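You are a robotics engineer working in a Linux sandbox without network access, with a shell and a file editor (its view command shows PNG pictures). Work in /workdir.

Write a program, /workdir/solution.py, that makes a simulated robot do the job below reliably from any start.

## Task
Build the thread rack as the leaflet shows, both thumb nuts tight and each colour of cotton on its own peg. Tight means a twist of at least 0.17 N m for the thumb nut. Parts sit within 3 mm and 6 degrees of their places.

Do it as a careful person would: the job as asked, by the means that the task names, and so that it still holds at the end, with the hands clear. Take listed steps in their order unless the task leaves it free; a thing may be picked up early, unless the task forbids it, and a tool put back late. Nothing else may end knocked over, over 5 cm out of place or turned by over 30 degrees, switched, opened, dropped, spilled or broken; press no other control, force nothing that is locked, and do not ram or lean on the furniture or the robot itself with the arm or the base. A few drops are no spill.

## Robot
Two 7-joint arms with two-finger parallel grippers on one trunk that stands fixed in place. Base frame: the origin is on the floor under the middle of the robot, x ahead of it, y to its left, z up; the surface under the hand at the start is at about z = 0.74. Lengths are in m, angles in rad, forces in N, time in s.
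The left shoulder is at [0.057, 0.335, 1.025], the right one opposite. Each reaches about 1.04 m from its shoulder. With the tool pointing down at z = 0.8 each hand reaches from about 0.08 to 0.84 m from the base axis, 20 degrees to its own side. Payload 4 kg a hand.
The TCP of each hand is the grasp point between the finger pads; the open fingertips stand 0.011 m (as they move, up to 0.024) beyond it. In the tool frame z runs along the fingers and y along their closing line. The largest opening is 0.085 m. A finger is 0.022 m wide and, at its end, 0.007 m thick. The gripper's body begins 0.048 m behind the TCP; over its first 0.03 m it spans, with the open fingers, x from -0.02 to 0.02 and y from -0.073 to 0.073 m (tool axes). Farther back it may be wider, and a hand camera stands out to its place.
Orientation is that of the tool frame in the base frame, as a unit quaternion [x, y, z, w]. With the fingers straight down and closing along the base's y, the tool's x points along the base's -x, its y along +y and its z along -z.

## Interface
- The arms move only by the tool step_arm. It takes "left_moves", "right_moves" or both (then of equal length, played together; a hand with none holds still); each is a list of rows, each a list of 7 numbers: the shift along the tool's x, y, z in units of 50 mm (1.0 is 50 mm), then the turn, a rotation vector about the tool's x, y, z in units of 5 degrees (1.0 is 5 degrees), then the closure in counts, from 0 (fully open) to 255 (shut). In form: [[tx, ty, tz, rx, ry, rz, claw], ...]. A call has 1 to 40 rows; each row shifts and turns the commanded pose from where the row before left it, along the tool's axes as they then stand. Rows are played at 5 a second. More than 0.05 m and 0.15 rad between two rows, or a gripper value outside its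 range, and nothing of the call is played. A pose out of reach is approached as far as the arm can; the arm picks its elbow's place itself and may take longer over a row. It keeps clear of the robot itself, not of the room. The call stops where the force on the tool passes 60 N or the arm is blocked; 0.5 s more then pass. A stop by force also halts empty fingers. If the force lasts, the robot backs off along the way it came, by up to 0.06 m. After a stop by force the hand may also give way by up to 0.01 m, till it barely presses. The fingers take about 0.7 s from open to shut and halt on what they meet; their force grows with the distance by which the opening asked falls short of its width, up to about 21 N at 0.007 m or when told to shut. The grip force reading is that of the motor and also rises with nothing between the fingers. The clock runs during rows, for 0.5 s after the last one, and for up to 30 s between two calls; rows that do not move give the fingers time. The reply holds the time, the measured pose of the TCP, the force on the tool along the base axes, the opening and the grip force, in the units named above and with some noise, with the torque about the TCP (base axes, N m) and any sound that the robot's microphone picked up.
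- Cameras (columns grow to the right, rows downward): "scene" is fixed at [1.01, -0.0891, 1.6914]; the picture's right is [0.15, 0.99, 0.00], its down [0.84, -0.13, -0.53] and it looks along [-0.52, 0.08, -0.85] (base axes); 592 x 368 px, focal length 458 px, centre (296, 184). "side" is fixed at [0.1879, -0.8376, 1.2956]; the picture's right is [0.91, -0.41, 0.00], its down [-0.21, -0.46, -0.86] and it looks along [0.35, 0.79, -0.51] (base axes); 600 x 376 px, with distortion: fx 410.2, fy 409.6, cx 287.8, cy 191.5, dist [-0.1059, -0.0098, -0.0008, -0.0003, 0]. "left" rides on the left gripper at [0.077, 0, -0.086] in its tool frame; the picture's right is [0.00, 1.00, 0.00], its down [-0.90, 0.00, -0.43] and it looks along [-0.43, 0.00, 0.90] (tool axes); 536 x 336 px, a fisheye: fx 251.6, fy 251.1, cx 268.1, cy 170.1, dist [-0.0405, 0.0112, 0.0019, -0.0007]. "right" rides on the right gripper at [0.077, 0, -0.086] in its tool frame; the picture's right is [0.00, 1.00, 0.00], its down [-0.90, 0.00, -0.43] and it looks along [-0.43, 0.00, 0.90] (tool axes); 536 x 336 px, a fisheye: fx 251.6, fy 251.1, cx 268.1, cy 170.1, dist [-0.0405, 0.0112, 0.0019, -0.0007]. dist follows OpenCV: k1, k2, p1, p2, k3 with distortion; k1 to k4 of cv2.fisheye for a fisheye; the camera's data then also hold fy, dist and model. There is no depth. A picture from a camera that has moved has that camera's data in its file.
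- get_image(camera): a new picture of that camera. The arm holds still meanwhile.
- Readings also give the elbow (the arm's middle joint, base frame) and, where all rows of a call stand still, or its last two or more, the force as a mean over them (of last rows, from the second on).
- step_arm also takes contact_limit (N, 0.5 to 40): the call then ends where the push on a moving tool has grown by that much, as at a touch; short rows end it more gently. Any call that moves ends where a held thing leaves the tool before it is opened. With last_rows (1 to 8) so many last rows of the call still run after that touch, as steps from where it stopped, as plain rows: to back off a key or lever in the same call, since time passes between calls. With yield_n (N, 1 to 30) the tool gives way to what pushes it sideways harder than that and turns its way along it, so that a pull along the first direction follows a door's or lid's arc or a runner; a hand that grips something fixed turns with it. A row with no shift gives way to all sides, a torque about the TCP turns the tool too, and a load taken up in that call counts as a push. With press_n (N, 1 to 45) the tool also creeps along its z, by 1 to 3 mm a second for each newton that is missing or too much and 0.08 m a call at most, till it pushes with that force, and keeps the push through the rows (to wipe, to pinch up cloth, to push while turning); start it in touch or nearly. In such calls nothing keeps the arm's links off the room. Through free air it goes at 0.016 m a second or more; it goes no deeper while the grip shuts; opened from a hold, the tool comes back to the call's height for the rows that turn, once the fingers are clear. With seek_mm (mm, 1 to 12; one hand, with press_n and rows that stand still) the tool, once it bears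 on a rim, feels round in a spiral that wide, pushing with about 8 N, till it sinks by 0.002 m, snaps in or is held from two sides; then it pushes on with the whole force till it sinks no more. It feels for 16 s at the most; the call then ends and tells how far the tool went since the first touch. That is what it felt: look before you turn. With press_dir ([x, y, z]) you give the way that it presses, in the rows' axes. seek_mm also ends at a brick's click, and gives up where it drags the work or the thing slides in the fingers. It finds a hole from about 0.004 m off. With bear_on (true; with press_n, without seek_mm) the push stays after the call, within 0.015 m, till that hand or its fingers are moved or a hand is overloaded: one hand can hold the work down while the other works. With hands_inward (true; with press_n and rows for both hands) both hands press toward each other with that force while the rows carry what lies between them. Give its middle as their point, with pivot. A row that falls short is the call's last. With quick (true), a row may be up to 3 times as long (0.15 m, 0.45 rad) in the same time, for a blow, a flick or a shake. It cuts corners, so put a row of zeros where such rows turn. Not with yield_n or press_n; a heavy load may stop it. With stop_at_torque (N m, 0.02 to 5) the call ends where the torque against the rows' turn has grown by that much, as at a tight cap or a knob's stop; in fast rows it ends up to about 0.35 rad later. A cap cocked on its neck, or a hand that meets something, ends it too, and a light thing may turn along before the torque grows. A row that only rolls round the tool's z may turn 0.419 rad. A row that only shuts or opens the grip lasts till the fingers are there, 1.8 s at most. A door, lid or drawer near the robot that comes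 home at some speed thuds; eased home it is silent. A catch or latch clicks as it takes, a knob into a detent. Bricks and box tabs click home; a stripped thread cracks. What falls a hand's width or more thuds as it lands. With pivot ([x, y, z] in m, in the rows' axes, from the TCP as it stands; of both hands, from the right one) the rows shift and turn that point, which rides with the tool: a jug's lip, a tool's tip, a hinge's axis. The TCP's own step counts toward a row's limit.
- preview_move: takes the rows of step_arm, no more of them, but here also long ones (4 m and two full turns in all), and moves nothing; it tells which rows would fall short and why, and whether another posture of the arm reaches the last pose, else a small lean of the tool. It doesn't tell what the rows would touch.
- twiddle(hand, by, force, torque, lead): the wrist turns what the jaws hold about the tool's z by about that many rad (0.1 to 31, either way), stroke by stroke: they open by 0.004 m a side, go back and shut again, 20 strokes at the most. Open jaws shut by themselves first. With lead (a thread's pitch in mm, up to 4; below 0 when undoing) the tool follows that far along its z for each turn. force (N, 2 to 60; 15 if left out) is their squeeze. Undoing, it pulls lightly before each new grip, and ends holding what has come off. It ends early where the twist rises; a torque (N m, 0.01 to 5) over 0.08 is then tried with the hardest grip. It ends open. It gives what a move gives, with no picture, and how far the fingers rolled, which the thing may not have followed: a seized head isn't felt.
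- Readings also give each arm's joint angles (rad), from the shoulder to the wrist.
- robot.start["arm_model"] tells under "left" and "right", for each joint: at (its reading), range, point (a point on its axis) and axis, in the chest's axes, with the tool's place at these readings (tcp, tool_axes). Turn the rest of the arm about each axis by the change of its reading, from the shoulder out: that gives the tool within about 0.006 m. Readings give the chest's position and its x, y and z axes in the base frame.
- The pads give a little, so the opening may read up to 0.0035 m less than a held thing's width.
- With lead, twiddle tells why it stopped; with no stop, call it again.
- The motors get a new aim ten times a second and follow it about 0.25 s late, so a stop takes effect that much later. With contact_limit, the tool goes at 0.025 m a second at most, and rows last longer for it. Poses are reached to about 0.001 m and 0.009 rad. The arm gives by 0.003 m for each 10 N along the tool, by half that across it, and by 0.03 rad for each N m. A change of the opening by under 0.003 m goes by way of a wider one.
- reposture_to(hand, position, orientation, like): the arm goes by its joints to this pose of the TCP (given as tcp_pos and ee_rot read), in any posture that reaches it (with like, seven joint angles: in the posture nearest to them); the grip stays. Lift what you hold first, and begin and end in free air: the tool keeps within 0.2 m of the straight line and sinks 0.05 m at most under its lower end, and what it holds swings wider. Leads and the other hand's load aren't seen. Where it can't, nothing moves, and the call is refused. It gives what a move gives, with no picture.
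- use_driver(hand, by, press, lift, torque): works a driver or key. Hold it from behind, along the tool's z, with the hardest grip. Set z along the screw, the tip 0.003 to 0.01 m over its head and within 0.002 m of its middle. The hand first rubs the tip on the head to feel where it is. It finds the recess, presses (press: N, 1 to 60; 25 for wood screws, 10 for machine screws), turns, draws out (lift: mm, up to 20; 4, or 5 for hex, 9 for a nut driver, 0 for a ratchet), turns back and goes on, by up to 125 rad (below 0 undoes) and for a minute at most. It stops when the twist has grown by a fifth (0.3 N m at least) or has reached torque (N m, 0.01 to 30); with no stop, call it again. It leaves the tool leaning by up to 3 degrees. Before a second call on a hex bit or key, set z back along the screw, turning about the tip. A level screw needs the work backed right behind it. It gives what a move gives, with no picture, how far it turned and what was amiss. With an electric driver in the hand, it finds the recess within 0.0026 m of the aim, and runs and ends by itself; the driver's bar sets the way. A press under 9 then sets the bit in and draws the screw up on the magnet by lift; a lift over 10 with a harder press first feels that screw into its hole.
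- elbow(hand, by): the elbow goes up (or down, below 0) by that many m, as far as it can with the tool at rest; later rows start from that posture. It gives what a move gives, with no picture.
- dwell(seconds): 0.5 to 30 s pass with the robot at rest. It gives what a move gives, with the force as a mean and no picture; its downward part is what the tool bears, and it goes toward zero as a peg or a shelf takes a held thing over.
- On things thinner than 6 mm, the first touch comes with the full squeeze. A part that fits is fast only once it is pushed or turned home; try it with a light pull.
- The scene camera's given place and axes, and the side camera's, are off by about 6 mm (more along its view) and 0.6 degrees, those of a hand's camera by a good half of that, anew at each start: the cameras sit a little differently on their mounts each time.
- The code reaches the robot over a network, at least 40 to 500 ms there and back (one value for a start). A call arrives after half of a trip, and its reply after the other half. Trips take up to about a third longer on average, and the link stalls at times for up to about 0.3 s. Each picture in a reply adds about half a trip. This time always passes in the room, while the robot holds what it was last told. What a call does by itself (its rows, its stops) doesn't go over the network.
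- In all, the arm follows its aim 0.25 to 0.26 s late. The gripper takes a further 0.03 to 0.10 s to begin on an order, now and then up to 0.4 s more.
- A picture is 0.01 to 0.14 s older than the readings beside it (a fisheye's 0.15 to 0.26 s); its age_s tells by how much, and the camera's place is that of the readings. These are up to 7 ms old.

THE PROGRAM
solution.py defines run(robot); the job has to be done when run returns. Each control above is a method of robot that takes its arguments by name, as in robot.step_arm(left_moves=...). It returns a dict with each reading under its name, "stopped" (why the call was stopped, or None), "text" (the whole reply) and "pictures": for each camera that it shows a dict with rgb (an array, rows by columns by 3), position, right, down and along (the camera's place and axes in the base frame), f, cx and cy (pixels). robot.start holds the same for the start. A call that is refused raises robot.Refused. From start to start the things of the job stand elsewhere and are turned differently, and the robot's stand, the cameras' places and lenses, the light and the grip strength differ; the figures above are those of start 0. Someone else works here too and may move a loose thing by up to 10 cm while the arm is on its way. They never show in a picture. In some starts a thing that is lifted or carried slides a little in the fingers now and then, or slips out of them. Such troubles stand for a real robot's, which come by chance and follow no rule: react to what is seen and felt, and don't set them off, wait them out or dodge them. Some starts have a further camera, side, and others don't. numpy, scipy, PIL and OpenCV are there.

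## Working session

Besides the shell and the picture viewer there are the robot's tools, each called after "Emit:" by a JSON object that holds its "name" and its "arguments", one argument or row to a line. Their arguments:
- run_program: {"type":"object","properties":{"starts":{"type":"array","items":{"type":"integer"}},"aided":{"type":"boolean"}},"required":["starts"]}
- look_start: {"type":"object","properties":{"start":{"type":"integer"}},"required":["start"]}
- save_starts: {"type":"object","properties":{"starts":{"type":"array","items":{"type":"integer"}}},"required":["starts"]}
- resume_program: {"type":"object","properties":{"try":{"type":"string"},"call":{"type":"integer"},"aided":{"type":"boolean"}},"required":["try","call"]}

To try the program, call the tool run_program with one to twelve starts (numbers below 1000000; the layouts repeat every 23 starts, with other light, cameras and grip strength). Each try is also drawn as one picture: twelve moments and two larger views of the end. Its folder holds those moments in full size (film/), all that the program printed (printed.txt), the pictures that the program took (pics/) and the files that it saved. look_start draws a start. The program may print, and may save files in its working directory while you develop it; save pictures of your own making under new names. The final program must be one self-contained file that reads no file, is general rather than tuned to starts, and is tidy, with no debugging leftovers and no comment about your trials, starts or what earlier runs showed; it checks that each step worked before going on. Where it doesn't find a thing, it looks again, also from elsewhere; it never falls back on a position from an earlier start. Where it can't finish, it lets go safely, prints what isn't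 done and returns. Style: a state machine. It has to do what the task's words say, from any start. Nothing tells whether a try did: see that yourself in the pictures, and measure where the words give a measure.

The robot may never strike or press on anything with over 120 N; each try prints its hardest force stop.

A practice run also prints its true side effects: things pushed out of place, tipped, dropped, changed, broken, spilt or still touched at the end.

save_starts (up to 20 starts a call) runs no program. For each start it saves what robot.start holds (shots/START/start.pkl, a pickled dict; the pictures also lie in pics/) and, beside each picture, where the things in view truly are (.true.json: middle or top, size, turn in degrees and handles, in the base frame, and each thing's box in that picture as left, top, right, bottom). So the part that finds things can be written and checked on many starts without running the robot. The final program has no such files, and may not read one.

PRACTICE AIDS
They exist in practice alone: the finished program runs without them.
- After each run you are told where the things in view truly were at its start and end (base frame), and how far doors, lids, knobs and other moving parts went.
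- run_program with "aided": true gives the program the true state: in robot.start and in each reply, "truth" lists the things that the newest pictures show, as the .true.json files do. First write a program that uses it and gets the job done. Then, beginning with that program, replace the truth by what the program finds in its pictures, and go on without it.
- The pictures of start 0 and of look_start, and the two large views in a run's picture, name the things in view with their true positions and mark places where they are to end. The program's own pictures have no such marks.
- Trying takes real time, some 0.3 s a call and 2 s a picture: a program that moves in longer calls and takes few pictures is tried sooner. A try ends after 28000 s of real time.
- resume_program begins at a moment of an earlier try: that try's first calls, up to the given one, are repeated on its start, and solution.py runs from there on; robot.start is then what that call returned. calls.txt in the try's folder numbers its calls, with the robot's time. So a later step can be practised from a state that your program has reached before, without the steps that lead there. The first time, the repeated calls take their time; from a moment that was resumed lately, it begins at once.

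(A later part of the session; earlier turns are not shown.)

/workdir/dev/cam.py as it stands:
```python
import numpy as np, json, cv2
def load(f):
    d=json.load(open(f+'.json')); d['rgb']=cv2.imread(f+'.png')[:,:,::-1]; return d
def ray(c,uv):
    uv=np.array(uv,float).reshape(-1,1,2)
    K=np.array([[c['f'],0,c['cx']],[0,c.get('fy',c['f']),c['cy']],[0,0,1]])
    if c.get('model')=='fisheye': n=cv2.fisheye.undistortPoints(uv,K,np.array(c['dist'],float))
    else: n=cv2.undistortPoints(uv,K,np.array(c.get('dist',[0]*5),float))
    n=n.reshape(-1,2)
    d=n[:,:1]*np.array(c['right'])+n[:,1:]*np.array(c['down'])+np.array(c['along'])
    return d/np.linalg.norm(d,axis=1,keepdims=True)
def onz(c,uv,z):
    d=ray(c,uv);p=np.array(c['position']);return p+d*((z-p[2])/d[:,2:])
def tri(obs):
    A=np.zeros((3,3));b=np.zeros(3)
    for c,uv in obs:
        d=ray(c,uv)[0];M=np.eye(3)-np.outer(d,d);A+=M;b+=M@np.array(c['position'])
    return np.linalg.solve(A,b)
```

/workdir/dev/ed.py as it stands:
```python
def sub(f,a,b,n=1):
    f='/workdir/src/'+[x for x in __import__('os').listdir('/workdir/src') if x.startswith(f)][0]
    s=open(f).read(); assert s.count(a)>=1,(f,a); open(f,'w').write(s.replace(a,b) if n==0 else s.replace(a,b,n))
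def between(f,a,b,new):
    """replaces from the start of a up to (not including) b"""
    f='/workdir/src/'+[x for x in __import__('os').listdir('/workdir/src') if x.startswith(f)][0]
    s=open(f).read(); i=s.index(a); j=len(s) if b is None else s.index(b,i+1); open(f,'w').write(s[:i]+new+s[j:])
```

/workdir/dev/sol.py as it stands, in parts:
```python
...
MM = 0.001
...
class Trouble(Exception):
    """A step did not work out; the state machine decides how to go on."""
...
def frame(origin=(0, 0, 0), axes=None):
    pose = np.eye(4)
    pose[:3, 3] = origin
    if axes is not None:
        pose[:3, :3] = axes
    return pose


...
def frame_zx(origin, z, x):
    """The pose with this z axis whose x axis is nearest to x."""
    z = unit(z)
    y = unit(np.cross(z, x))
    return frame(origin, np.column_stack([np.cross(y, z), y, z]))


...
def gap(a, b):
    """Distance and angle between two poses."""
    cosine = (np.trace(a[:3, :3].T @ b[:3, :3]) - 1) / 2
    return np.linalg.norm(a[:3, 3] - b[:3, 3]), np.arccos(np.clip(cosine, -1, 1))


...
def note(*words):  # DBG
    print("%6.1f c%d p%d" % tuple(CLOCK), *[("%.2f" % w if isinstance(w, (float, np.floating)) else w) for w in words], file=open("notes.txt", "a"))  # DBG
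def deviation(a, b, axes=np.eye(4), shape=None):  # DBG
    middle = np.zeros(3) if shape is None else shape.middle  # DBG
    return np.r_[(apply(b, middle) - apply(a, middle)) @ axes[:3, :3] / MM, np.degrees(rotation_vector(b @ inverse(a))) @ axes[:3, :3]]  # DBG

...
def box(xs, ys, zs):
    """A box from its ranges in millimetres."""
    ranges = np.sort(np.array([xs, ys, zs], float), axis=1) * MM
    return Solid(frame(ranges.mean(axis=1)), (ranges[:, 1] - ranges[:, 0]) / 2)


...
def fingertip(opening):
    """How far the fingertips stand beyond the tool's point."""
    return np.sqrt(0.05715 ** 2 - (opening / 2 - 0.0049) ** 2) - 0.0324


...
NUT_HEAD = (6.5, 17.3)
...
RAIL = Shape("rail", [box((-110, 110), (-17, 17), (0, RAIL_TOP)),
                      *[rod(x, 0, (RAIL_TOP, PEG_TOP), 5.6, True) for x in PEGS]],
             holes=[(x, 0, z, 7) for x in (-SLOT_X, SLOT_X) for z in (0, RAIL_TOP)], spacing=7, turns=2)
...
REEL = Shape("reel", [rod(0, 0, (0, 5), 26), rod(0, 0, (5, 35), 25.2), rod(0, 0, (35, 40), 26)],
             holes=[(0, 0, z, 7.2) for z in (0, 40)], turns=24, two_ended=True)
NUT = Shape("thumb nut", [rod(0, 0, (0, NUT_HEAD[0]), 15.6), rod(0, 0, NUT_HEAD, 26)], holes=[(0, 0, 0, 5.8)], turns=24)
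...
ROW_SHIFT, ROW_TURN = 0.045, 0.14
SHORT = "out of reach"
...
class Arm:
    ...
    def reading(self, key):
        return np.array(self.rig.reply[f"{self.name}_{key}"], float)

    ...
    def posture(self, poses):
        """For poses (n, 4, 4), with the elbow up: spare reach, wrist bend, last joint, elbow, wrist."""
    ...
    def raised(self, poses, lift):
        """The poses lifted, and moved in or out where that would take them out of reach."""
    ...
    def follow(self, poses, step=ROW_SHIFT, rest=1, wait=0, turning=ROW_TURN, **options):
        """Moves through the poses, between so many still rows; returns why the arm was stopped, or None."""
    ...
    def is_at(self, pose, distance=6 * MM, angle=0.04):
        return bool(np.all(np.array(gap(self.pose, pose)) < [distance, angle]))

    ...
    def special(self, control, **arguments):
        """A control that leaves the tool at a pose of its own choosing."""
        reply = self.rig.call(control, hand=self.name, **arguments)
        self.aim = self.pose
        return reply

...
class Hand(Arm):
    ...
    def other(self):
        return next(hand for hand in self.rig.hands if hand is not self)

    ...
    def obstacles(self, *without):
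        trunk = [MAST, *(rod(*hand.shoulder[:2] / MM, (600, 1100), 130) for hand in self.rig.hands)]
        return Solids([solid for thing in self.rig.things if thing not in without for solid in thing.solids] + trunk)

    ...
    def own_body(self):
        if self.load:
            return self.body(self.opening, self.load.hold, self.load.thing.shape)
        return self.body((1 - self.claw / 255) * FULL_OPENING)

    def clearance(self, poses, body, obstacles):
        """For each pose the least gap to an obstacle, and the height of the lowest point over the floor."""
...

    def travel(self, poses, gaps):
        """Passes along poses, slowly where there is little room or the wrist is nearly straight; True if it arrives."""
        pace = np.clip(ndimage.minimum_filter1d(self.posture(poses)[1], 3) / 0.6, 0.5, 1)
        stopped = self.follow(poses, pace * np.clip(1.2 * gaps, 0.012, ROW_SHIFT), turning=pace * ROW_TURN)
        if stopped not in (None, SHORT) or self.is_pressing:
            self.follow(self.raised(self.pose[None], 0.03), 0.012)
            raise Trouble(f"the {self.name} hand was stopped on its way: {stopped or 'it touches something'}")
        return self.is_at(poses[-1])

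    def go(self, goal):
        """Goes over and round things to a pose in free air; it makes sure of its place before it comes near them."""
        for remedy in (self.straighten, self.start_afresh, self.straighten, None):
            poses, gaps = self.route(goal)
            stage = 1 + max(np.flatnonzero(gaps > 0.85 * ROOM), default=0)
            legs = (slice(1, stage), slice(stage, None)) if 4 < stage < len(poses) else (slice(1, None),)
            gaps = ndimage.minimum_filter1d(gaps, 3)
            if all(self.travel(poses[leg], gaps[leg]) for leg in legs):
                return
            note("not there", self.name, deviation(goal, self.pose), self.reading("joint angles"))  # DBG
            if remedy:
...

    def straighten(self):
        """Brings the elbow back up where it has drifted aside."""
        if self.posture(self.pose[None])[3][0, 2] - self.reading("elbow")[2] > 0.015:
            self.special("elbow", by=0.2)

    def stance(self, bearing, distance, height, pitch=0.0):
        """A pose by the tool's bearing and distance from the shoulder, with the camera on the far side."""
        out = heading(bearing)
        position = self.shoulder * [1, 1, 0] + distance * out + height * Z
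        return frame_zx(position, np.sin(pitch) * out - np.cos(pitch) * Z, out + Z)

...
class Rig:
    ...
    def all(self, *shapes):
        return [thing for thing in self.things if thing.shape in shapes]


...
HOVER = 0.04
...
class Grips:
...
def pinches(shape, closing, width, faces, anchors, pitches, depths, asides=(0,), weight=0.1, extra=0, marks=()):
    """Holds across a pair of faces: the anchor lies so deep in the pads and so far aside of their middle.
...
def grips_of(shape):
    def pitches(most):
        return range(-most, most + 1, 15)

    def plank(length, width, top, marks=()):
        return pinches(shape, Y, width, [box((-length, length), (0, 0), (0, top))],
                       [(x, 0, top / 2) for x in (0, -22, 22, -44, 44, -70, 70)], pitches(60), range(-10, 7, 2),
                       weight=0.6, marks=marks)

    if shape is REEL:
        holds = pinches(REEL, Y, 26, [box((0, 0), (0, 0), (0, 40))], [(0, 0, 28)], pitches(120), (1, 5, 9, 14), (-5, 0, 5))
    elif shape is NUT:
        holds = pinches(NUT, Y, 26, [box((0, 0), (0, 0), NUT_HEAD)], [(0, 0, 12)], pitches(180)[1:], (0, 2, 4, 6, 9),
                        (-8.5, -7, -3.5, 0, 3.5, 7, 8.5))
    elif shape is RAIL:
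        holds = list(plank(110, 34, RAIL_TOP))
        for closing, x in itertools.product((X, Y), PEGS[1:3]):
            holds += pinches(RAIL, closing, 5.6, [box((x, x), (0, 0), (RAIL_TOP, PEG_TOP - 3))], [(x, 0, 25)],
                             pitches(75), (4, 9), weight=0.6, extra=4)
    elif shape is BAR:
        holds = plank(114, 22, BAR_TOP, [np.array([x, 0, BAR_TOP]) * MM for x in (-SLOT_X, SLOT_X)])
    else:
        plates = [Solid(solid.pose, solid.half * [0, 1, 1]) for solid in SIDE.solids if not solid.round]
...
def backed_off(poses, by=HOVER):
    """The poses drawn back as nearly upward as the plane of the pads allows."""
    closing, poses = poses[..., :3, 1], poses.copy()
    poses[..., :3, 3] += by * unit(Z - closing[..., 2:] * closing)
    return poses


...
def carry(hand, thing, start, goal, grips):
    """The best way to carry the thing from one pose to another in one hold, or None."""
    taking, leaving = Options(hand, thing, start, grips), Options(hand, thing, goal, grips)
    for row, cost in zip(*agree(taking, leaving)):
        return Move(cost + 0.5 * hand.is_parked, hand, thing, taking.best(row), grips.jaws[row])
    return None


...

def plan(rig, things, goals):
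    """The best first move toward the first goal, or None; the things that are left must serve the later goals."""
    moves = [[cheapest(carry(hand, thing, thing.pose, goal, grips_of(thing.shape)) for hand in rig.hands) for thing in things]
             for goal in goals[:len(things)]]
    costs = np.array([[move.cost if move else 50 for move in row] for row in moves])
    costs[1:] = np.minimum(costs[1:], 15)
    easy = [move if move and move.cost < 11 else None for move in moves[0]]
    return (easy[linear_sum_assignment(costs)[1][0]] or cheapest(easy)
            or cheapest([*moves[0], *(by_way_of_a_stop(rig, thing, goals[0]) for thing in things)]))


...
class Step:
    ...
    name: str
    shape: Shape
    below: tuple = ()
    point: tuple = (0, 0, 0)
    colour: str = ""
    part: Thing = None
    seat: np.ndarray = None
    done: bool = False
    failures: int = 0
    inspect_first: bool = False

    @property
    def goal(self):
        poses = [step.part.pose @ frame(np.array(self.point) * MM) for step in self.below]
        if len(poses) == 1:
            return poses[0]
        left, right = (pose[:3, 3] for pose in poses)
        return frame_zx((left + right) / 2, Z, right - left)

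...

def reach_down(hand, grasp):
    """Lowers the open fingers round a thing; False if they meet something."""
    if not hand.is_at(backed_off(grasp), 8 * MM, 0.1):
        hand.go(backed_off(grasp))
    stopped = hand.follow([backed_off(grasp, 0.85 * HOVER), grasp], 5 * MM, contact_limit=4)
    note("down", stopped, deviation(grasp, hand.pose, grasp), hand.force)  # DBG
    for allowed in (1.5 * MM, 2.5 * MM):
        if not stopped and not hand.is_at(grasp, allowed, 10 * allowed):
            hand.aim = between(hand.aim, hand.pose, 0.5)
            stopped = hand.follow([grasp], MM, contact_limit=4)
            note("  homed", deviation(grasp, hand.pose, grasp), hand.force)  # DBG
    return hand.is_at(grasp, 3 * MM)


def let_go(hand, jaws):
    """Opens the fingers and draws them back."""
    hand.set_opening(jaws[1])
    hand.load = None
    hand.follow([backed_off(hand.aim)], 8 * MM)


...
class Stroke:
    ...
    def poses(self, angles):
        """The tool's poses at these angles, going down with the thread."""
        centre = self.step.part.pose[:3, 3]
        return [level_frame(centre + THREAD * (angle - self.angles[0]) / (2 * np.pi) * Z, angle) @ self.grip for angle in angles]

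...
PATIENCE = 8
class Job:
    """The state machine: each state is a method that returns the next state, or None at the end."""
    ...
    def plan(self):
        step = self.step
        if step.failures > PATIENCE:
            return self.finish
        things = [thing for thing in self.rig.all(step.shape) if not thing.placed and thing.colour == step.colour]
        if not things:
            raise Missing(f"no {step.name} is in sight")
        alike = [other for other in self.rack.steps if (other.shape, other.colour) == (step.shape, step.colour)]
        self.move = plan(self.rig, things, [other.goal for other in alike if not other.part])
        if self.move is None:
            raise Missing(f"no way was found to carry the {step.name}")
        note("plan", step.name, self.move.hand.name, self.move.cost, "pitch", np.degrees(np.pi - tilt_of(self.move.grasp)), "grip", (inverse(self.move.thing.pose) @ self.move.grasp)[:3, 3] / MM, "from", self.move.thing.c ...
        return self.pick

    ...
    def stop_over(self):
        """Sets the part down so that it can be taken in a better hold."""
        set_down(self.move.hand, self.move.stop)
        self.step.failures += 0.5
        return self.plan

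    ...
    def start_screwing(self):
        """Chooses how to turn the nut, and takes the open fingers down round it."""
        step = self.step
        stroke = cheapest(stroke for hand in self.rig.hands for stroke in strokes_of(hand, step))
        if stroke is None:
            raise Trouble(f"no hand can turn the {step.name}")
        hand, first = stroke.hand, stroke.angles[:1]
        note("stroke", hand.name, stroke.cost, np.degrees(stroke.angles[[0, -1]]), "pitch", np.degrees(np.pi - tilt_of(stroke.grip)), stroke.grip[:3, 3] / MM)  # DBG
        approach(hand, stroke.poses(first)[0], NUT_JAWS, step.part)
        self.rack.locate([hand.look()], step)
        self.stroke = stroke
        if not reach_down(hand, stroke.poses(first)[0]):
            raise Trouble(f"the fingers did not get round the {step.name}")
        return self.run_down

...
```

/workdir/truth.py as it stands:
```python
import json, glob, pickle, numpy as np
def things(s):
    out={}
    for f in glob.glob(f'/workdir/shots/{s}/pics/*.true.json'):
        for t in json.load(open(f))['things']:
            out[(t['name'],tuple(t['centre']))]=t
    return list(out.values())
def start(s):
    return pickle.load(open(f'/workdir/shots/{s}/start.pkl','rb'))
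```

```bash
cd /workdir/dev && cat > e27.py <<'E'
from ed import *
between('50_','    def travel(','    def go(','''    def travel(self, poses, gaps):
        """Passes along poses, slowly where there is little room or the wrist is nearly straight; True if it arrives.

        The elbow tends to swing aside and down as the tool leans, so it is seen to on the way.
        """
        pace = np.clip(ndimage.minimum_filter1d(self.posture(poses)[1], 3) / 0.6, 0.5, 1)
        steps = pace * np.clip(1.2 * gaps, 0.012, ROW_SHIFT)
        leaning = np.cumsum(np.linalg.norm(np.diff(poses[:, :3, 2], axis=0, prepend=self.aim[None, :3, 2]), axis=1))
        for part in np.split(np.arange(len(poses)), 1 + np.flatnonzero(np.diff(leaning // 0.45))):
            self.straighten(0.1)
            stopped = self.follow(poses[part], steps[part], turning=pace[part] * ROW_TURN)
            if stopped not in (None, SHORT) or self.is_pressing:
                self.follow(self.raised(self.pose[None], 0.03), 0.012)
                raise Trouble(f"the {self.name} hand was stopped on its way: {stopped or 'it touches something'}")
            if stopped:
                break
        return self.is_at(poses[-1])

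''')
between('50_','    def straighten(','    def stance(','''    def straighten(self, allowed=0.015):
        """Brings the elbow back up where it has drifted aside."""
        sunk = self.posture(self.pose[None])[3][0, 2] - self.reading("elbow")[2]
        if sunk > allowed:
            self.special("elbow", by=min(float(sunk), 0.3))
            note("elbow", self.name, sunk, self.posture(self.pose[None])[3][0, 2] - self.reading("elbow")[2], self.reading("joint angles"))  # DBG

''')
between('70_','def reach_down(','def let_go(','''def sink_to(hand, grasp, height):
    """Lowers the hand from this height over the grasp; False if it meets something."""
    stopped = hand.follow([backed_off(grasp, height), grasp], 5 * MM, contact_limit=4)
    note("down", stopped and "stop", deviation(grasp, hand.pose, grasp), hand.force)  # DBG
    for allowed in (1.5 * MM, 2.5 * MM):
        if not stopped and not hand.is_at(grasp, allowed, 10 * allowed):
            hand.aim = between(hand.aim, hand.pose, 0.5)
            stopped = hand.follow([grasp], MM, contact_limit=4)
            note("  homed", deviation(grasp, hand.pose, grasp), hand.force)  # DBG
    return hand.is_at(grasp, 3 * MM)


def reach_down(hand, grasp, thing):
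    """Lowers the open fingers round the thing, a little to either side if one meets something; False if in vain."""
    if not hand.is_at(backed_off(grasp), 8 * MM, 0.1):
        hand.go(backed_off(grasp))
    asides = np.array([grasp @ frame(way * 2 * MM * Y) for way in (-1, 1)])
    room, _ = hand.clearance(asides, hand.own_body(), hand.obstacles(thing))
    return sink_to(hand, grasp, 0.85 * HOVER) or any(sink_to(hand, pose, gap(hand.pose, pose)[0] + 5 * MM)
                                                     for pose in asides[np.argsort(-room)])


''')
sub('70_','reach_down(hand, grasp)\n    if reached','reach_down(hand, grasp, thing)\n    if reached')
sub('80_','reach_down(hand, stroke.poses(first)[0])','reach_down(hand, stroke.poses(first)[0], step.part)')
between('60_','    if shape is REEL:\n        holds','    elif shape is RAIL:','''    def endwise(length):
        return [(frame_zx(shape.middle, -X, way * Y) @ frame((0, 0, depth * MM - fingertip(length * MM))),
                 np.array([length, length + 9]) * MM, 3) for way in (-1, 1) for depth in (3, 8)]

    if shape is REEL:
        holds = [*pinches(REEL, Y, 26, [box((0, 0), (0, 0), (0, 40))], [(0, 0, 28)], pitches(120), (1, 5, 9, 14), (-5, 0, 5)),
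                 *endwise(40)]
    elif shape is NUT:
        holds = endwise(NUT_HEAD[1])
        for depths, extra in (((0, 2, 4), 0.7), ((7, 9), 0)):
            holds += pinches(NUT, Y, 26, [box((0, 0), (0, 0), NUT_HEAD)], [(0, 0, 12)], pitches(180)[1:], depths,
                             (-8.5, -7, -3.5, 0, 3.5, 7, 8.5), extra=extra)
''')
sub('60_','def plan(rig, things, goals):\n    """The best first move toward the first goal, or None; the things that are left must serve the later goals."""',
 'def plan(rig, things, goals, bearable):\n    """The best first move toward the first goal, or None; the things that are left must serve the later goals.\n\n    A stop on the way is considered only where no straight carry has a bearable cost.\n    """')
sub('60_','move.cost < 11 else None','move.cost < bearable else None')
sub('80_','for other in alike if not other.part])','for other in alike if not other.part], 11 + 3 * step.stops)')
sub('80_','        self.step.failures += 0.5\n','        self.step.stops += 1\n')
sub('80_','        if step.failures > PATIENCE:\n            return self.finish\n        things','        if step.stops > PATIENCE:\n            return self.finish\n        things')
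sub('65_','    failures: int = 0\n','    failures: int = 0\n    stops: int = 0\n')
E
python3 e27.py && cd .. && cat build.py && cat dev/logwrap.py | head -120; cat dev/c1.py
```

```text
import sys,glob,re,pickle
# build.py [test file] [--log] [--nosol] [--resume=RUN:CALL:STATE] : concatenates src into solution.py
args=[a for a in sys.argv[1:] if not a.startswith('--')]
full=''.join(open(f).read() for f in sorted(glob.glob('/workdir/src/*.py')))
wrap=open('/workdir/dev/logwrap.py').read()
open('/workdir/dev/sol.py','w').write(full+wrap)
src=full if '--log' in sys.argv else ''.join(l for l in full.splitlines(True) if not l.rstrip().endswith('# DBG'))
for a in args: src+='\n'+open(a).read()
opt=dict(a[2:].split('=',1) for a in sys.argv if a.startswith('--') and '=' in a)
if '--log' in sys.argv: src+=wrap+'\nCAP,REAL,SKIP=%s,%s,%r\n'%(opt.get('cap',2600),opt.get('real',4500),[k for k in opt.get('skip','').split(',') if k])+('PATIENCE=%s\n'%opt['patience'] if 'patience' in opt else '')
for a in sys.argv:
    if a.startswith('--resume='):
        run,call,state=a[9:].split(':'); f=open(glob.glob(f'/workdir/runs/{run}*/states.pkl')[0],'rb')
        while True:
            c,s,n,b=pickle.load(f)
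            if c==int(call) and s==state: break
        src+=f'\nRESUME={(s,b)!r}\n'
if '--nosol' not in sys.argv: open('/workdir/solution.py','w').write(src.rstrip('\n')+'\n')
compile(src,'solution.py','exec')


def snapshot(job, state):
    import pickle, io
    class P(pickle.Pickler):
        def persistent_id(self, o):
            if isinstance(o, Shape): return ('shape', o.name)
            if o is job.rig.robot: return ('robot', '')
            if isinstance(o, View): return ('view', '')
    b = io.BytesIO(); reply = job.rig.reply
    job.rig.reply = {k: v for k, v in reply.items() if k not in ('pictures', 'truth')}
    P(b).dump(job); job.rig.reply = reply
    with open('states.pkl', 'ab') as f: pickle.dump((CLOCK[1], state.__name__, job.step and job.step.name, b.getvalue()), f)
    import time
    note('==', state.__name__, job.step and job.step.name, 'cpu %.0f' % time.process_time())
Job.snapshot = snapshot


def restore(blob, robot):
    import pickle, io
    shapes = {s.name: s for s in globals().values() if isinstance(s, Shape)}
    class U(pickle.Unpickler):
        def persistent_load(self, pid): return shapes[pid[1]] if pid[0] == 'shape' else robot if pid[0] == 'robot' else None
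        def find_class(self, module, name):
            return globals()[name] if name in globals() and isinstance(globals()[name], type) and not module.startswith(('numpy', 'scipy')) else super().find_class(module, name)
    job = U(io.BytesIO(blob)).load(); job.views = []; job.rack.views = []
    if hasattr(job.rig.ground, 'points'): job.rig.ground = np.c_[job.rig.ground.points, np.full(len(job.rig.ground.points), TABLE)]
    for h in job.rig.hands: h.side = np.sign(h.shoulder[1])
    return job


_run = run
def run(robot):
    import pickle, time, sys, types
    if __name__ not in sys.modules or getattr(sys.modules[__name__], 'Job', None) is not Job:
        m = types.ModuleType(__name__); m.__dict__.update(globals()); sys.modules[__name__] = m
    began = time.time()
    class Cap(BaseException): pass
    class Spy:
        Refused = robot.Refused
        start = robot.start
        def __getattr__(self, name):
            def call(**kw):
                t = time.time(); CLOCK[1] += 1
                if CLOCK[0] > CAP or t - began > REAL: raise Cap()
                try:
                    r = getattr(robot, name)(**kw)
                except robot.Refused as e:
                    pickle.dump((name, kw, {'refused': str(e)}, 0), f); f.flush()
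                    raise
                CLOCK[0] = r.get('time_s', CLOCK[0]); CLOCK[2] += name == 'get_image'
                pickle.dump((name, kw, r, time.time() - t), f); f.flush()
                return r
            return call
    with open('log.pkl', 'wb') as f:
        pickle.dump(('start', {}, robot.start, 0), f)
        try:
            if 'RESUME' in globals():
                job = restore(RESUME[1], Spy()); job.rig.reply = {**job.rig.reply, **robot.start}
                job.run(getattr(job, RESUME[0]))
            else:
                job = Job(Spy()); job.rack.steps = [s for s in job.rack.steps if not any(k in s.name for k in SKIP)]; job.run()
        except Cap:
            print('CAP', CLOCK)
        note('real', time.time() - began, 'began', time.strftime('%H:%M:%S', time.gmtime(began)))
from pl import *
run,call=sys.argv[1],int(sys.argv[2]); n=int(run.split('start')[1])%23
rig=fake_rig(n); job=job_at(run,call)
for h in rig.hands: h.reposture(h.berth)
rig.things,rig.area,rig.ground=job.rig.things,job.rig.area,job.rig.ground
print([ (h.shoulder,g.shoulder) for h,g in zip(rig.hands,job.rig.hands)])
for h,g in zip(rig.hands,job.rig.hands): h.shoulder=g.shoulder
t=[t for t in rig.all(NUT) if not t.placed][0]; print(desc(t)); print(desc(rig.all(LEAFLET)[0]))
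G=grips_of(NUT)
for h in rig.hands:
    o=Options(h,t,t.pose,G); a=np.isfinite(o.awkward); print(h.name,'reach',a.sum(),'tips',np.isfinite(o.cost).sum())
    r,c=np.nonzero(np.isfinite(o.cost))
    for i in np.argsort(o.cost[r,c]+G.costs[r])[:12]:
        P=o.poses[r[i],c[i]][None]; b=h.body(G.jaws[r[i],1])
        print(' pitch %.0f yaw %.0f cost %.1f'%(np.degrees(np.pi-tilt_of(P[0])),np.degrees(yaw_of(P[0])),o.cost[r[i],c[i]]+G.costs[r[i]]),np.round([h.clearance(P,b,o.obstacles)[0][0]/MM,h.clearance(P,b,o.obstacles)[1][0]/MM]+[h.clearance(h.raised(backed_off(P),l),b,o.obstacles)[0][0]/MM for l in LIFTS[:7:2]],1),h.posture(P)[0]/MM)
    o.weigh(r,c,True); print(' whole',np.isfinite(o.cost).sum())
```

```bash
cd /workdir
cat > dev/t20.py <<'E'
COUNT=[0]
def lab(self):
    rig=self.rig; COUNT[0]+=1; rig.shunned=[]; self.step.failures=0
    if COUNT[0]>20: return self.finish
    thing=min((t for t in rig.all(NUT) if not t.placed), key=lambda t: np.linalg.norm(t.centre-[.587,.384,.764]))
    G=grips_of(NUT); z=0.0302 if COUNT[0]%2 else 0.0272
    want=(abs(G.poses[:,2,3]-z)<0.0003)&(G.poses[:,2,2]<-0.999)
    home=frame([0.5878,0.3838,0.756])
    self.move=carry(rig.hands[0],thing,thing.pose,home,G[want])
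    if self.move is None: return self.finish
    self.move.stop=home
    note('LAB',COUNT[0],z*1000)
    return self.pick
lab.__name__='plan'
Job.plan=lab
E
python3 build.py dev/t20.py --log --resume=022_start60:536:plan --cap=1600 --real=1500 && python3 dev/lint.py | grep -v "unused local" | head
```

```text
UNDEFINED run RESUME
UNDEFINED run SKIP
UNDEFINED call CAP
UNDEFINED call REAL
unused _run
unused persistent_id
unused persistent_load
attrs? []
```

Emit:
{"name": "resume_program", "arguments": {
  "try": "022_start60",
  "call": 536
}}

```text
start 60: the program ran to its end; ended at 902 s after 1 calls; force stops 0; side effects: none; picture: runs/023_start60/film.png
truly, at the start (base frame, m): rack base middle [0.653, 0.134, 0.753], turned -43.0 degrees; red cotton reel middle [0.738, 0.24, 0.76], turned 116.0 degrees; orange cotton reel middle [0.314, 0.195, 0.76], turned 21.0 degrees; yellow cotton reel middle [0.568, 0.448, 0.76], turned 92.0 degrees; pink cotton reel middle [0.689, 0.316, 0.76], turned -162.0 degrees; green cotton reel middle [0.648, 0.356, 0.76], turned -40.0 degrees; teal cotton reel middle [0.513, 0.501, 0.76], turned 10.0 degrees; blue cotton reel middle [0.421, 0.268, 0.776], turned -81.0 degrees; purple cotton reel middle [0.586, -0.015, 0.76], turned -28.0 degrees; white cotton reel middle [0.321, 0.392, 0.76], turned 30.0 degrees; grey cotton reel middle [0.466, 0.317, 0.776], turned -25.0 degrees; brown cotton reel middle [0.276, 0.349, 0.76], turned -12.0 degrees; black cotton reel middle [0.462, 0.479, 0.776], turned 177.0 degrees; dark tie bar middle [0.491, 0.357, 0.761], turned -45.0 degrees; stepped side middle [0.94, -0.032, 0.836], turned -132.0 degrees; stepped side middle [0.978, 0.01, 0.836], turned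 -132.0 degrees
truly, at the end (base frame, m): rack base middle [0.653, 0.134, 0.753], turned -43.0 degrees; red cotton reel middle [0.558, 0.131, 0.814], turned 130.0 degrees; orange cotton reel middle [0.591, 0.101, 0.814], turned -117.0 degrees; yellow cotton reel middle [0.623, 0.072, 0.814], turned 91.0 degrees; pink cotton reel middle [0.655, 0.041, 0.814], turned -58.0 degrees; green cotton reel middle [0.596, 0.17, 0.842], turned -11.0 degrees; teal cotton reel middle [0.628, 0.139, 0.842], turned 10.0 degrees; blue cotton reel middle [0.66, 0.11, 0.842], turned 40.0 degrees; purple cotton reel middle [0.693, 0.08, 0.842], turned -14.0 degrees; white cotton reel middle [0.632, 0.206, 0.87], turned 150.0 degrees; grey cotton reel middle [0.665, 0.176, 0.87], turned -136.0 degrees; brown cotton reel middle [0.697, 0.146, 0.87], turned 122.0 degrees; black cotton reel middle [0.729, 0.115, 0.87], turned 41.0 degrees; dark tie bar middle [0.707, 0.19, 0.917], turned -43.0 degrees; stepped side middle [0.58, 0.202, 0.842], turned -43.0 degrees; stepped side middle [0.726, 0.065, 0.842], turned -43.0 degrees
Not done, or not in place: left thumb nut, right thumb nut
```

```bash
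cd /workdir/dev && python3 - <<'E'
from vt import *
G=grips_of(NUT); m=(G.poses[:,2,2]<-0.999)&(np.abs(G.poses[:,:2,3]).max(1)<1e-4)
print(len(G.costs)); print(np.c_[G.poses[m][:,2,3]*1000,G.jaws[m]*1000,G.costs[m]]); print(fingertip(.026))
E
cat ../runs/023_start60/notes.txt | head
```

```text
972
[[36.1731 26.     35.      6.8903]
 [36.1731 26.     30.5     7.2903]
 [34.1731 26.     35.      4.7188]
 [34.1731 26.     30.5     5.1188]
 [32.1731 26.     35.      3.6633]
 [32.1731 26.     30.5     4.0633]
 [29.1731 26.     35.      2.1157]
 [29.1731 26.     30.5     2.5157]
 [27.1731 26.     35.      2.1157]
 [27.1731 26.     30.5     2.5157]]
0.024173072216382242
   0.0 c0 p0 == plan left thumb nut cpu 1
   0.0 c0 p0 == finish left thumb nut cpu 2
 902.0 c1 p0 real 4.18 began 07:24:02
```

```bash
cd /workdir && cat > dev/t20.py <<'E'
COUNT=[0]
def lab(self):
    rig=self.rig; COUNT[0]+=1; rig.shunned=[]; self.step.failures=0
    if COUNT[0]>24: return self.finish
    thing=min((t for t in rig.all(NUT) if not t.placed), key=lambda t: np.linalg.norm(t.centre-[.587,.384,.764]))
    G=grips_of(NUT); z=(0.0302,0.0282,0.0322)[(COUNT[0]-1)%3]
    G=G[(abs(G.poses[:,2,3]-0.0292)<0.0003)&(G.poses[:,2,2]<-0.999)&(np.abs(G.poses[:,:2,3]).max(1)<1e-4)&(G.jaws[:,1]>0.034)]
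    G.poses[:,2,3]=z
    home=frame([0.5878,0.3838,0.756])
    self.move=carry(rig.hands[0],thing,thing.pose,home,G)
    if self.move is None: return self.finish
    self.move.stop=home
    note('LAB',COUNT[0],z*1000)
    return self.pick
lab.__name__='plan'
Job.plan=lab
E
python3 build.py dev/t20.py --log --resume=022_start60:536:plan --cap=1600 --real=1500
```

```text
(no output)
```

Emit:
{"name": "resume_program", "arguments": {
  "try": "022_start60",
  "call": 536
}}

```text
start 60: the program ran to its end; ended at 1308 s after 296 calls; force stops 0; side effects: none; picture: runs/024_start60/film.png
truly, at the start (base frame, m): rack base middle [0.653, 0.134, 0.753], turned -43.0 degrees; red cotton reel middle [0.738, 0.24, 0.76], turned 116.0 degrees; orange cotton reel middle [0.314, 0.195, 0.76], turned 21.0 degrees; yellow cotton reel middle [0.568, 0.448, 0.76], turned 92.0 degrees; pink cotton reel middle [0.689, 0.316, 0.76], turned -162.0 degrees; green cotton reel middle [0.648, 0.356, 0.76], turned -40.0 degrees; teal cotton reel middle [0.513, 0.501, 0.76], turned 10.0 degrees; blue cotton reel middle [0.421, 0.268, 0.776], turned -81.0 degrees; purple cotton reel middle [0.586, -0.015, 0.76], turned -28.0 degrees; white cotton reel middle [0.321, 0.392, 0.76], turned 30.0 degrees; grey cotton reel middle [0.466, 0.317, 0.776], turned -25.0 degrees; brown cotton reel middle [0.276, 0.349, 0.76], turned -12.0 degrees; black cotton reel middle [0.462, 0.479, 0.776], turned 177.0 degrees; dark tie bar middle [0.491, 0.357, 0.761], turned -45.0 degrees; stepped side middle [0.94, -0.032, 0.836], turned -132.0 degrees; stepped side middle [0.978, 0.01, 0.836], turned -132.0 degrees
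truly, at the end (base frame, m): rack base middle [0.653, 0.134, 0.753], turned -43.0 degrees; red cotton reel middle [0.558, 0.131, 0.814], turned 130.0 degrees; orange cotton reel middle [0.591, 0.101, 0.814], turned -117.0 degrees; yellow cotton reel middle [0.623, 0.072, 0.814], turned 91.0 degrees; pink cotton reel middle [0.655, 0.041, 0.814], turned -58.0 degrees; green cotton reel middle [0.596, 0.17, 0.842], turned -11.0 degrees; teal cotton reel middle [0.628, 0.139, 0.842], turned 10.0 degrees; blue cotton reel middle [0.66, 0.11, 0.842], turned 40.0 degrees; purple cotton reel middle [0.693, 0.08, 0.842], turned -14.0 degrees; white cotton reel middle [0.632, 0.206, 0.87], turned 150.0 degrees; grey cotton reel middle [0.665, 0.176, 0.87], turned -136.0 degrees; brown cotton reel middle [0.697, 0.146, 0.87], turned 122.0 degrees; black cotton reel middle [0.729, 0.115, 0.87], turned 41.0 degrees; dark tie bar middle [0.707, 0.19, 0.917], turned -43.0 degrees; stepped side middle [0.58, 0.202, 0.842], turned -43.0 degrees; stepped side middle [0.726, 0.065, 0.842], turned -43.0 degrees
Not done, or not in place: left thumb nut, right thumb nut
```

```bash
cd /workdir && grep "LAB\|shut\|TROUBLE\|elbow" runs/024_start60/notes.txt | awk '{$1="";$2="";$3=""; printf "%s", ($4=="LAB"?"\n":"") substr($0,1,34)}' | cut -c1-150
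```

```text
   LAB 1 30.20   shut 23.90 [0.2 0.1 0.3]
   LAB 2 28.20   shut 23.80 [0.2 0.1 0.2]
   LAB 3 32.20   shut 24.30 [0.1 0.4 0.3]
   LAB 4 30.20   shut 24.20 [-0.2 -0.2 0.2]
   LAB 5 28.20   shut 23.70 [0.2 0.1 0.1]
   LAB 6 32.20   shut 23.90 [-0.3 -0.1 0.4]
   LAB 7 30.20   shut 23.90 [-0.1 0. 0.1]
   LAB 8 28.20   shut 24.90 [-0.2 0.3 -0.2]
   LAB 9 32.20   shut 24.90 [-0.1 -0.2 0.9]
   LAB 10 30.20   shut 24.90 [-0.1 0.1 0.7]
   LAB 11 28.20   shut 23.90 [0.2 0.1 0.2]
   LAB 12 32.20   shut 24.10 [ 0.1 -0.1 0. ]
   LAB 13 30.20   shut 23.90 [ 0.1 0.2 -0.2]
   LAB 14 28.20   shut 23.70 [ 0.2 -0.2 0.4]
   LAB 15 32.20   shut 24.90 [-0.3 0.4 0.2]
   LAB 16 30.20   shut 24.90 [-0.1 0.2 0. ]
   LAB 17 28.20   shut 24.80 [-0.1 0.1 0. ]
   LAB 18 32.20   shut 24.70 [-0. 0.1 -0.1]
   LAB 19 30.20   shut 24.90 [-0.2 -0.1 0.3]
   LAB 20 28.20   shut 25.10 [ 0.1 -0.1 0.2]
   LAB 21 32.20   shut 24.10 [-0.1 0.1 0.3]
   LAB 22 30.20   shut 24.20 [-0.1 -0.1 0.2]
   LAB 23 28.20   shut 24.90 [ 0.2 -0.1 0.2]
   LAB 24 32.20   shut 24.20 [ 0.1 -0.1 -0.1]
```

```bash
cd /workdir/dev && python3 - <<'E'
from ed import *
between('60_','        holds = endwise(NUT_HEAD[1])','    elif shape is RAIL:','''        holds = [*pinches(NUT, Y, 26, [box((0, 0), (0, 0), NUT_HEAD)], [(0, 0, 12)], pitches(180)[1:], (0, 2, 4, 6, 9),
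                          (-8.5, -7, -3.5, 0, 3.5, 7, 8.5)), *endwise(NUT_HEAD[1])]
''')
E
cd ..; grep -n "==" runs/022_start46/notes.txt | awk '{c=substr($2,2)+0; if ($3 ~ /^c/) c=substr($3,2)+0; if (c>270 && c<330) print}' | cut -c1-100; grep "TROUBLE" runs/022_start46/notes.txt runs/022_start68/notes.txt| cut -c1-200
```

```text
239: 416.6 c274 p109 == check grey reel cpu 30
244: 420.3 c277 p110 == choose grey reel cpu 30
245: 420.3 c277 p110 == plan brown reel cpu 30
247: 420.3 c277 p110 == pick brown reel cpu 31
253: 439.7 c286 p112 == place brown reel cpu 31
255: 449.0 c289 p112 == unload brown reel cpu 31
259: 466.5 c296 p114 == choose brown reel cpu 32
260: 466.5 c296 p114 == plan brown reel cpu 32
262: 466.5 c296 p114 == pick brown reel cpu 34
267: 474.8 c302 p116 == place brown reel cpu 34
282: 492.3 c312 p120 == check brown reel cpu 35
287: 495.5 c315 p121 == choose brown reel cpu 35
288: 495.5 c315 p121 == plan black reel cpu 35
290: 495.5 c315 p121 == pick black reel cpu 36
297: 519.8 c325 p123 == place black reel cpu 36
runs/022_start46/notes.txt: 449.0 c289 p112 TROUBLE the left hand was stopped on its way: stopped in row 5 (left hand): the arm was blocked (upper arm on something outside); the commanded pose is now 
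runs/022_start46/notes.txt: 617.8 c386 p144 TROUBLE the green reel did not go into its place
runs/022_start46/notes.txt: 817.0 c517 p189 TROUBLE the yellow reel is not where it was
runs/022_start68/notes.txt:1734.8 c698 p217 TROUBLE the right thumb nut turns without getting tight
```

```bash
cd /workdir && python3 build.py --log --resume=022_start46:277:plan --cap=640 --real=900; sed -n '/== plan green reel/,/== plan teal/p' runs/022_start46/notes.txt | grep -v "locate\|refit" | cut -c1-170 | head -48; sed -n '/== start_screwing right/,$p' runs/022_start68/notes.txt | grep -v "locate\|refit\|astray" | sed 's/stopped in row/row/; s/(left hand): the torque against the turn.*grown[^0-9]*//' | cut -c1-190 | head -60
```

```text
 538.2 c338 p128 == plan green reel cpu 37
 538.2 c338 p128 plan green reel left 2.31 pitch 15.00 grip [ 0.   2.6 37.8] from [455.   33.5 760. ] stop None
 538.2 c338 p128 == pick green reel cpu 38
 547.8 c341 p129 confirm green reel 0.62 0.62 104 [ 1.   0.1  0.  -0.  -0.  -0. ]
 550.3 c342 p129 down None [-0.   0.6  0.7 -0.1  0.3 -0.1] [-1.  -0.3 -0.2]
 551.3 c343 p129 shut 25.70 [0.  0.2 0.1]
 553.5 c345 p130 hold green reel firm 0.65 77 [-0.2  0.4  0.1  0.1  0.  -0. ] loose 0.65 77 [-0.2  0.4  0.1  0.1  0.  -0. ]
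 553.5 c345 p130 == place green reel cpu 38
 558.4 c348 p131 hold green reel firm 0.42 77 [-0.6  0.1  0.1  0.4  0.  -0.1] loose 0.32 81 [ 3.5  0.7  1.6 -0.2  0.   0. ]
 560.4 c350 p132 hold green reel firm 0.42 76 [-0.6  0.   0.1  0.4  0.  -0.1] loose 0.25 81 [ 0.7 -0.4  4.7  0.1 -0.  -0. ]
 565.1 c353 p133 hold green reel firm 0.43 76 [-0.7  0.   0.2  0.4  0.  -0.1] loose 0.28 77 [ 3.   0.2  2.4  0.   0.1 -0. ]
 565.1 c353 p133 PECK green reel 0 [0. 0.] -> [-0.2  0.7 25. ] stop [-0.2  0.2  1.7]
 569.4 c356 p134 hold green reel firm 0.42 76 [-0.7  0.   0.2  0.4  0.  -0.1] loose 0.27 80 [ 3.   0.2  2.5  0.1  0.1 -0. ]
 569.4 c356 p134 PECK green reel 0 [ 0.2 -0.5] -> [ 0.4 -1.  24.9] stop [-0.4 -0.4  0.2]
 574.2 c359 p135 hold green reel firm 0.42 76 [-0.7  0.   0.2  0.4  0.  -0.1] loose 0.26 80 [ 2.8  0.1  2.8  0.   0.1 -0. ]
 574.2 c359 p135 PECK green reel 0 [-0.8 -0.2] -> [-0.6 -0.6 25.1] stop [-0.5 -0.5  1.1]
 578.7 c362 p136 hold green reel firm 0.44 76 [-0.7  0.   0.2  0.4  0.  -0.1] loose 0.27 77 [ 3.   0.1  2.5  0.   0.1 -0. ]
 578.7 c362 p136 PECK green reel 0 [1.  0.2] -> [ 0.3  1.  25.1] stop [0.4 0.  0.6]
 583.2 c365 p137 hold green reel firm 0.42 76 [-0.6  0.1  0.1  0.5  0.  -0.1] loose 0.28 81 [ 3.   0.2  2.5  0.1  0.1 -0. ]
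 583.2 c365 p137 PECK green reel 0 [1.2 0. ] -> [ 1.  -0.3 25. ] stop [-0.7  0.5  0.7]
 587.9 c368 p138 hold green reel firm 0.43 76 [-0.7  0.   0.2  0.4  0.  -0.1] loose 0.28 80 [ 3.1  0.3  2.3  0.1  0.1 -0. ]
 587.9 c368 p138 PECK green reel 0 [-1.5  0.2] -> [-1.1  0.7 24.9] stop [ 0.3 -0.3  0.6]
 593.0 c371 p139 hold green reel firm 0.43 76 [-0.7  0.   0.2  0.4  0.  -0.1] loose 0.27 80 [ 3.1  0.2  2.2  0.1  0.1 -0. ]
 593.0 c371 p139 PECK green reel 0 [1.5 0.8] -> [ 2.5  1.  23.5] stop [ 1.7  0.1 -0.4]
 598.6 c374 p140 hold green reel firm 0.43 76 [-0.6  0.1  0.1  0.5  0.  -0.1] loose 0.29 81 [ 3.1  0.3  2.3  0.1  0.1 -0. ]
 598.6 c374 p140 PECK green reel 0 [-1.5 -0.8] -> [-1.2 -1.  25. ] stop [-0.2 -0.3  0.3]
 603.3 c377 p141 hold green reel firm 0.44 77 [-0.6  0.1  0.1  0.4  0.  -0.1] loose 0.30 81 [ 3.2  0.3  2.3  0.1  0.1 -0. ]
 603.3 c377 p141 PECK green reel 0 [1.2 0.8] -> [ 1.   0.6 24.9] stop [-0.1 -0.4  0.8]
 608.2 c380 p142 hold green reel firm 0.42 76 [-0.6  0.1  0.1  0.4  0.  -0.1] loose 0.29 81 [ 3.1  0.3  2.3  0.   0.1 -0. ]
 608.2 c380 p142 PECK green reel 0 [ 0.5 -2. ] -> [ 0.8 -2.1 25. ] stop [-0.4 -0.1  0. ]
 613.2 c383 p143 hold green reel firm 0.43 76 [-0.6  0.1  0.1  0.5  0.  -0.1] loose 0.25 81 [ 1.1 -0.3  3.9  0.  -0.   0. ]
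 613.2 c383 p143 PECK green reel 0 [-0.2  2. ] -> [-0.4  1.9 25.2] stop [-0.6  0.4  0.5]
 617.8 c386 p144 hold green reel firm 0.42 76 [-0.6  0.   0.1  0.4  0.  -0.1] loose 0.24 76 [ 0.8 -0.4  4.4  0.  -0.  -0. ]
 617.8 c386 p144 PECK green reel 0 [-2.  0.] -> [-2.3 -0.2 25. ] stop [-0.8  0.3  0.6]
 617.8 c386 p144 TROUBLE the green reel did not go into its place
 617.8 c386 p144 == unload green reel cpu 43
 621.6 c389 p145 hold green reel firm 0.43 76 [-0.7  0.4  0.2  0.2  0.  -0.1] loose 0.25 87 [ 0.8 -0.   3.9 -0.2 -0.   0.1]
 626.2 c390 p145 lower [ 0.  -0.2 -1.8 -0.1 -0.1  0.2] [ 0.2 -0.4 -0.4] [ 0. -4. -3.]
 630.0 c393 p146 confirm green reel 0.59 0.60 104 [-1.3 -2.5 -0.  -0.  -0.   0. ]
 630.0 c393 p146 == choose green reel cpu 43
 630.0 c393 p146 == plan green reel cpu 43
 630.0 c393 p146 plan green reel left 1.68 pitch 0.00 grip [ 0.   0.  38.2] from [ 443.9 -101.5  760. ] stop None
 630.0 c393 p146 == pick green reel cpu 44
 635.1 c396 p147 confirm green reel 0.62 0.63 103 [-1.4 -1.1 -0.   0.   0.  -0. ]
 637.8 c397 p147 down None [ 0.5 -0.2  0.4  0.2 -0.1 -0.1] [-0.2  0.   0.2]
 638.7 c398 p147 shut 26.70 [ 0.1 -0.  -0.1]
 640.9 c400 p148 hold green reel firm 0.56 85 [-0.3  0.4  0.  -0.   0.  -0. ] loose 0.56 85 [-0.3  0.4  0.  -0.   0.  -0. ]
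 640.9 c400 p148 == place green reel cpu 44
1432.3 c624 p216 == start_screwing right thumb nut cpu 90
1432.3 c624 p216 stroke right 17.03 [225. 180.] pitch 75.00 [13.8  0.  19.3]
1453.1 c629 p217 down None [ 1.9  0.6 -0.  -0.1  0.1 -0.1] [-0.6 -0.5  0.1]
1454.8 c630 p217   homed [ 1.6  0.  -1.1 -0.1  0.1 -0.1] [-0.1 -0.5 -0.6]
1454.8 c630 p217 == run_down right thumb nut cpu 91
1456.6 c631 p217 turned 0.15 row 3 (right hand): the torque grew by the amount asked; the commanded pose is  24.10 [-0.4  1.7  0.2] [ 4.  1. -3.] 2.24 None
1460.2 c633 p217 turned 0.15 row 3 (right hand): the torque grew by the amount asked; the commanded pose is  24.20 [-0.3  1.2  0.5] [ 8.  2. -2.] 1.57 None
1462.2 c634 p217 == tighten right thumb nut cpu 91
1467.3 c635 p217 turned 0.20 None 24.50 [-0.5  1.1  4.1] [ 9. -7.  4.] 44.94 None
1475.7 c637 p217 turned 0.20 None 24.70 [-0.4  0.4  3.1] [-2.  2.  5.] 45.05 None
1483.8 c639 p217 turned 0.20 None 24.00 [-1.4  1.7  0.7] [ 19. -11.  -2.] 44.71 None
1493.0 c641 p217 turned 0.20 None 24.80 [-1.   0.7 -1.9] [11. -3.  1.] 45.01 None
1503.3 c643 p217 turned 0.20 None 23.90 [ 0.  -0.1 -2.6] [ -1. -11.  -1.] 45.03 None
1512.1 c645 p217 turned 0.20 None 24.60 [-2.9 -0.6 -0.1] [-3. 11.  0.] 44.96 None
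1520.7 c647 p217 turned 0.20 None 23.90 [-0.3  1.6  0.8] [-4.  3.  5.] 44.87 None
1529.4 c649 p217 turned 0.20 None 25.00 [-0.5  0.4  2.7] [-6.  4.  3.] 45.03 None
1538.1 c651 p217 turned 0.20 None 24.10 [-2.2 -0.9  0.4] [2. 2. 1.] 44.66 None
1546.6 c653 p217 turned 0.20 None 24.70 [-0.8  0.9 -0.3] [6. 0. 4.] 44.94 None
1555.6 c655 p217 turned 0.20 None 24.20 [-0.8  0.4  0.9] [ 5. -3.  0.] 44.87 None
1564.7 c657 p217 turned 0.20 None 24.70 [-0.9 -0.7  3.1] [-7. -5. -2.] 45.03 None
1572.7 c659 p217 turned 0.20 None 23.90 [ 0.5  0.8 -0.3] [ 2.  6. -2.] 44.94 None
1581.2 c661 p217 turned 0.20 None 24.90 [1.7 0.3 2. ] [-4. -2.  5.] 44.62 None
1589.7 c663 p217 turned 0.20 None 23.90 [ 0.8 -0.6  1.8] [-1. -2.  0.] 44.94 None
1598.2 c665 p217 turned 0.20 None 24.80 [-0.6  0.1  0.2] [-2.  4.  1.] 44.89 None
1606.8 c667 p217 turned 0.20 None 24.20 [-0.5 -1.   0.2] [-1. -1.  1.] 44.71 None
1612.8 c669 p217 turned 0.20 row 7 (right hand): the torque grew by the amount asked; the commanded pose is  24.60 [ 0.6 -0.2 -0.4] [ 2. -6. -3.] 16.23 None
1620.1 c671 p217 turned 0.20 None 24.00 [0.5 0.4 1.2] [ 2. -3.  1.] 44.75 None
1628.4 c673 p217 turned 0.20 None 24.80 [ 0.2 -0.4  0.8] [-3.  2. -1.] 44.87 None
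1637.1 c675 p217 turned 0.20 None 23.90 [-1.5  0.8  2.7] [12.  9.  6.] 44.64 None
1645.5 c677 p217 turned 0.20 None 25.00 [0.2 0.7 1.3] [-3. -2.  3.] 44.87 None
1654.9 c679 p217 turned 0.20 None 23.90 [-1.5  0.1 -2.2] [ 7.  0. -3.] 44.73 None
1663.7 c681 p217 turned 0.20 None 24.90 [-1.9 -1.4 -0.3] [0. 3. 0.] 44.78 None
1672.3 c683 p217 turned 0.20 None 24.20 [-1.4  0.9  0.1] [12.  8. -1.] 44.85 None
1680.4 c685 p217 turned 0.20 None 24.70 [-0.5  0.9  3.5] [ 0.  1. -1.] 45.12 None
1690.1 c687 p217 turned 0.20 None 23.90 [-1.2  0.5 -1.9] [5. 4. 3.] 44.80 None
1699.5 c689 p217 turned 0.20 None 24.40 [0.  0.5 1.2] [-1. -2. -1.] 44.71 None
1707.5 c691 p217 turned 0.20 None 24.00 [ 0.5  1.  -0.3] [-3. -3.  0.] 44.87 None
1715.4 c693 p217 turned 0.20 None 24.90 [0.7 1.5 0.5] [-1.  1. -1.] 44.62 None
1723.3 c695 p217 turned 0.20 None 24.20 [ 1.   0.5 -0.7] [-4. -1.  3.] 44.89 None
1731.7 c697 p217 turned 0.20 None 24.80 [ 0.3  1.1 -0.2] [-1.  1.  1.] 45.19 None
1734.8 c698 p217 TROUBLE the right thumb nut turns without getting tight
1734.8 c698 p217 == leave_nut right thumb nut cpu 92
1738.6 c700 p217 == choose right thumb nut cpu 92
1738.6 c700 p217 == start_screwing right thumb nut cpu 92
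1738.6 c700 p217 stroke left 18.71 [150. 105.] pitch 45.00 [10.4  0.  27.3]
1738.6 c700 p217 afresh right [-0.3  1.2 -1.1  1.5  0.3 -0.2  0.8]
1761.3 c707 p218 down None [-0.2 -2.3  1.9  0.2 -0.   0. ] [0.  0.2 0.5]
1763.0 c708 p218   homed [-0.3 -0.4 -0.1  0.2 -0.   0. ] [ 0.7  0.1 -0.8]
1763.0 c708 p218 == run_down right thumb nut cpu 93
1763.0 c708 p218 == tighten right thumb nut cpu 93
1766.9 c709 p218 turned 0.20 None 24.70 [0.2 0.5 0.5] [13. -7. -1.] 44.90 None
1773.9 c711 p218 turned 0.20 None 24.50 [2.3 1.5 1. ] [ 2.  2. -1.] 45.02 None
1780.6 c713 p218 turned 0.20 None 24.70 [-1.   0.7  0.1] [ 1. -2. -3.] 45.02 None
1788.4 c715 p218 turned 0.20 None 24.40 [-1.6  2.6 -0.6] [11.  8.  2.] 44.70 None
1796.2 c717 p218 turned 0.20 None 24.80 [0.  0.9 1.8] [-2. -3. -1.] 44.86 None
1803.3 c719 p218 turned 0.20 None 24.40 [0.4 0.7 0.2] [-2.  1. -1.] 45.02 None
1810.2 c721 p218 turned 0.20 None 25.10 [3.4 1.8 1.8] [-2. -2.  4.] 44.86 None
1817.0 c723 p218 turned 0.20 None 24.10 [2.2 1.7 1.3] [0. 2. 2.] 45.06 None
1824.0 c725 p218 turned 0.20 None 24.80 [-1.7 -0.5 -0.4] [ 5. -3. -2.] 44.94 None
1831.6 c727 p218 turned 0.20 None 24.50 [ 0.3  0.6 -0.4] [ 3. -3. -7.] 45.04 None
```

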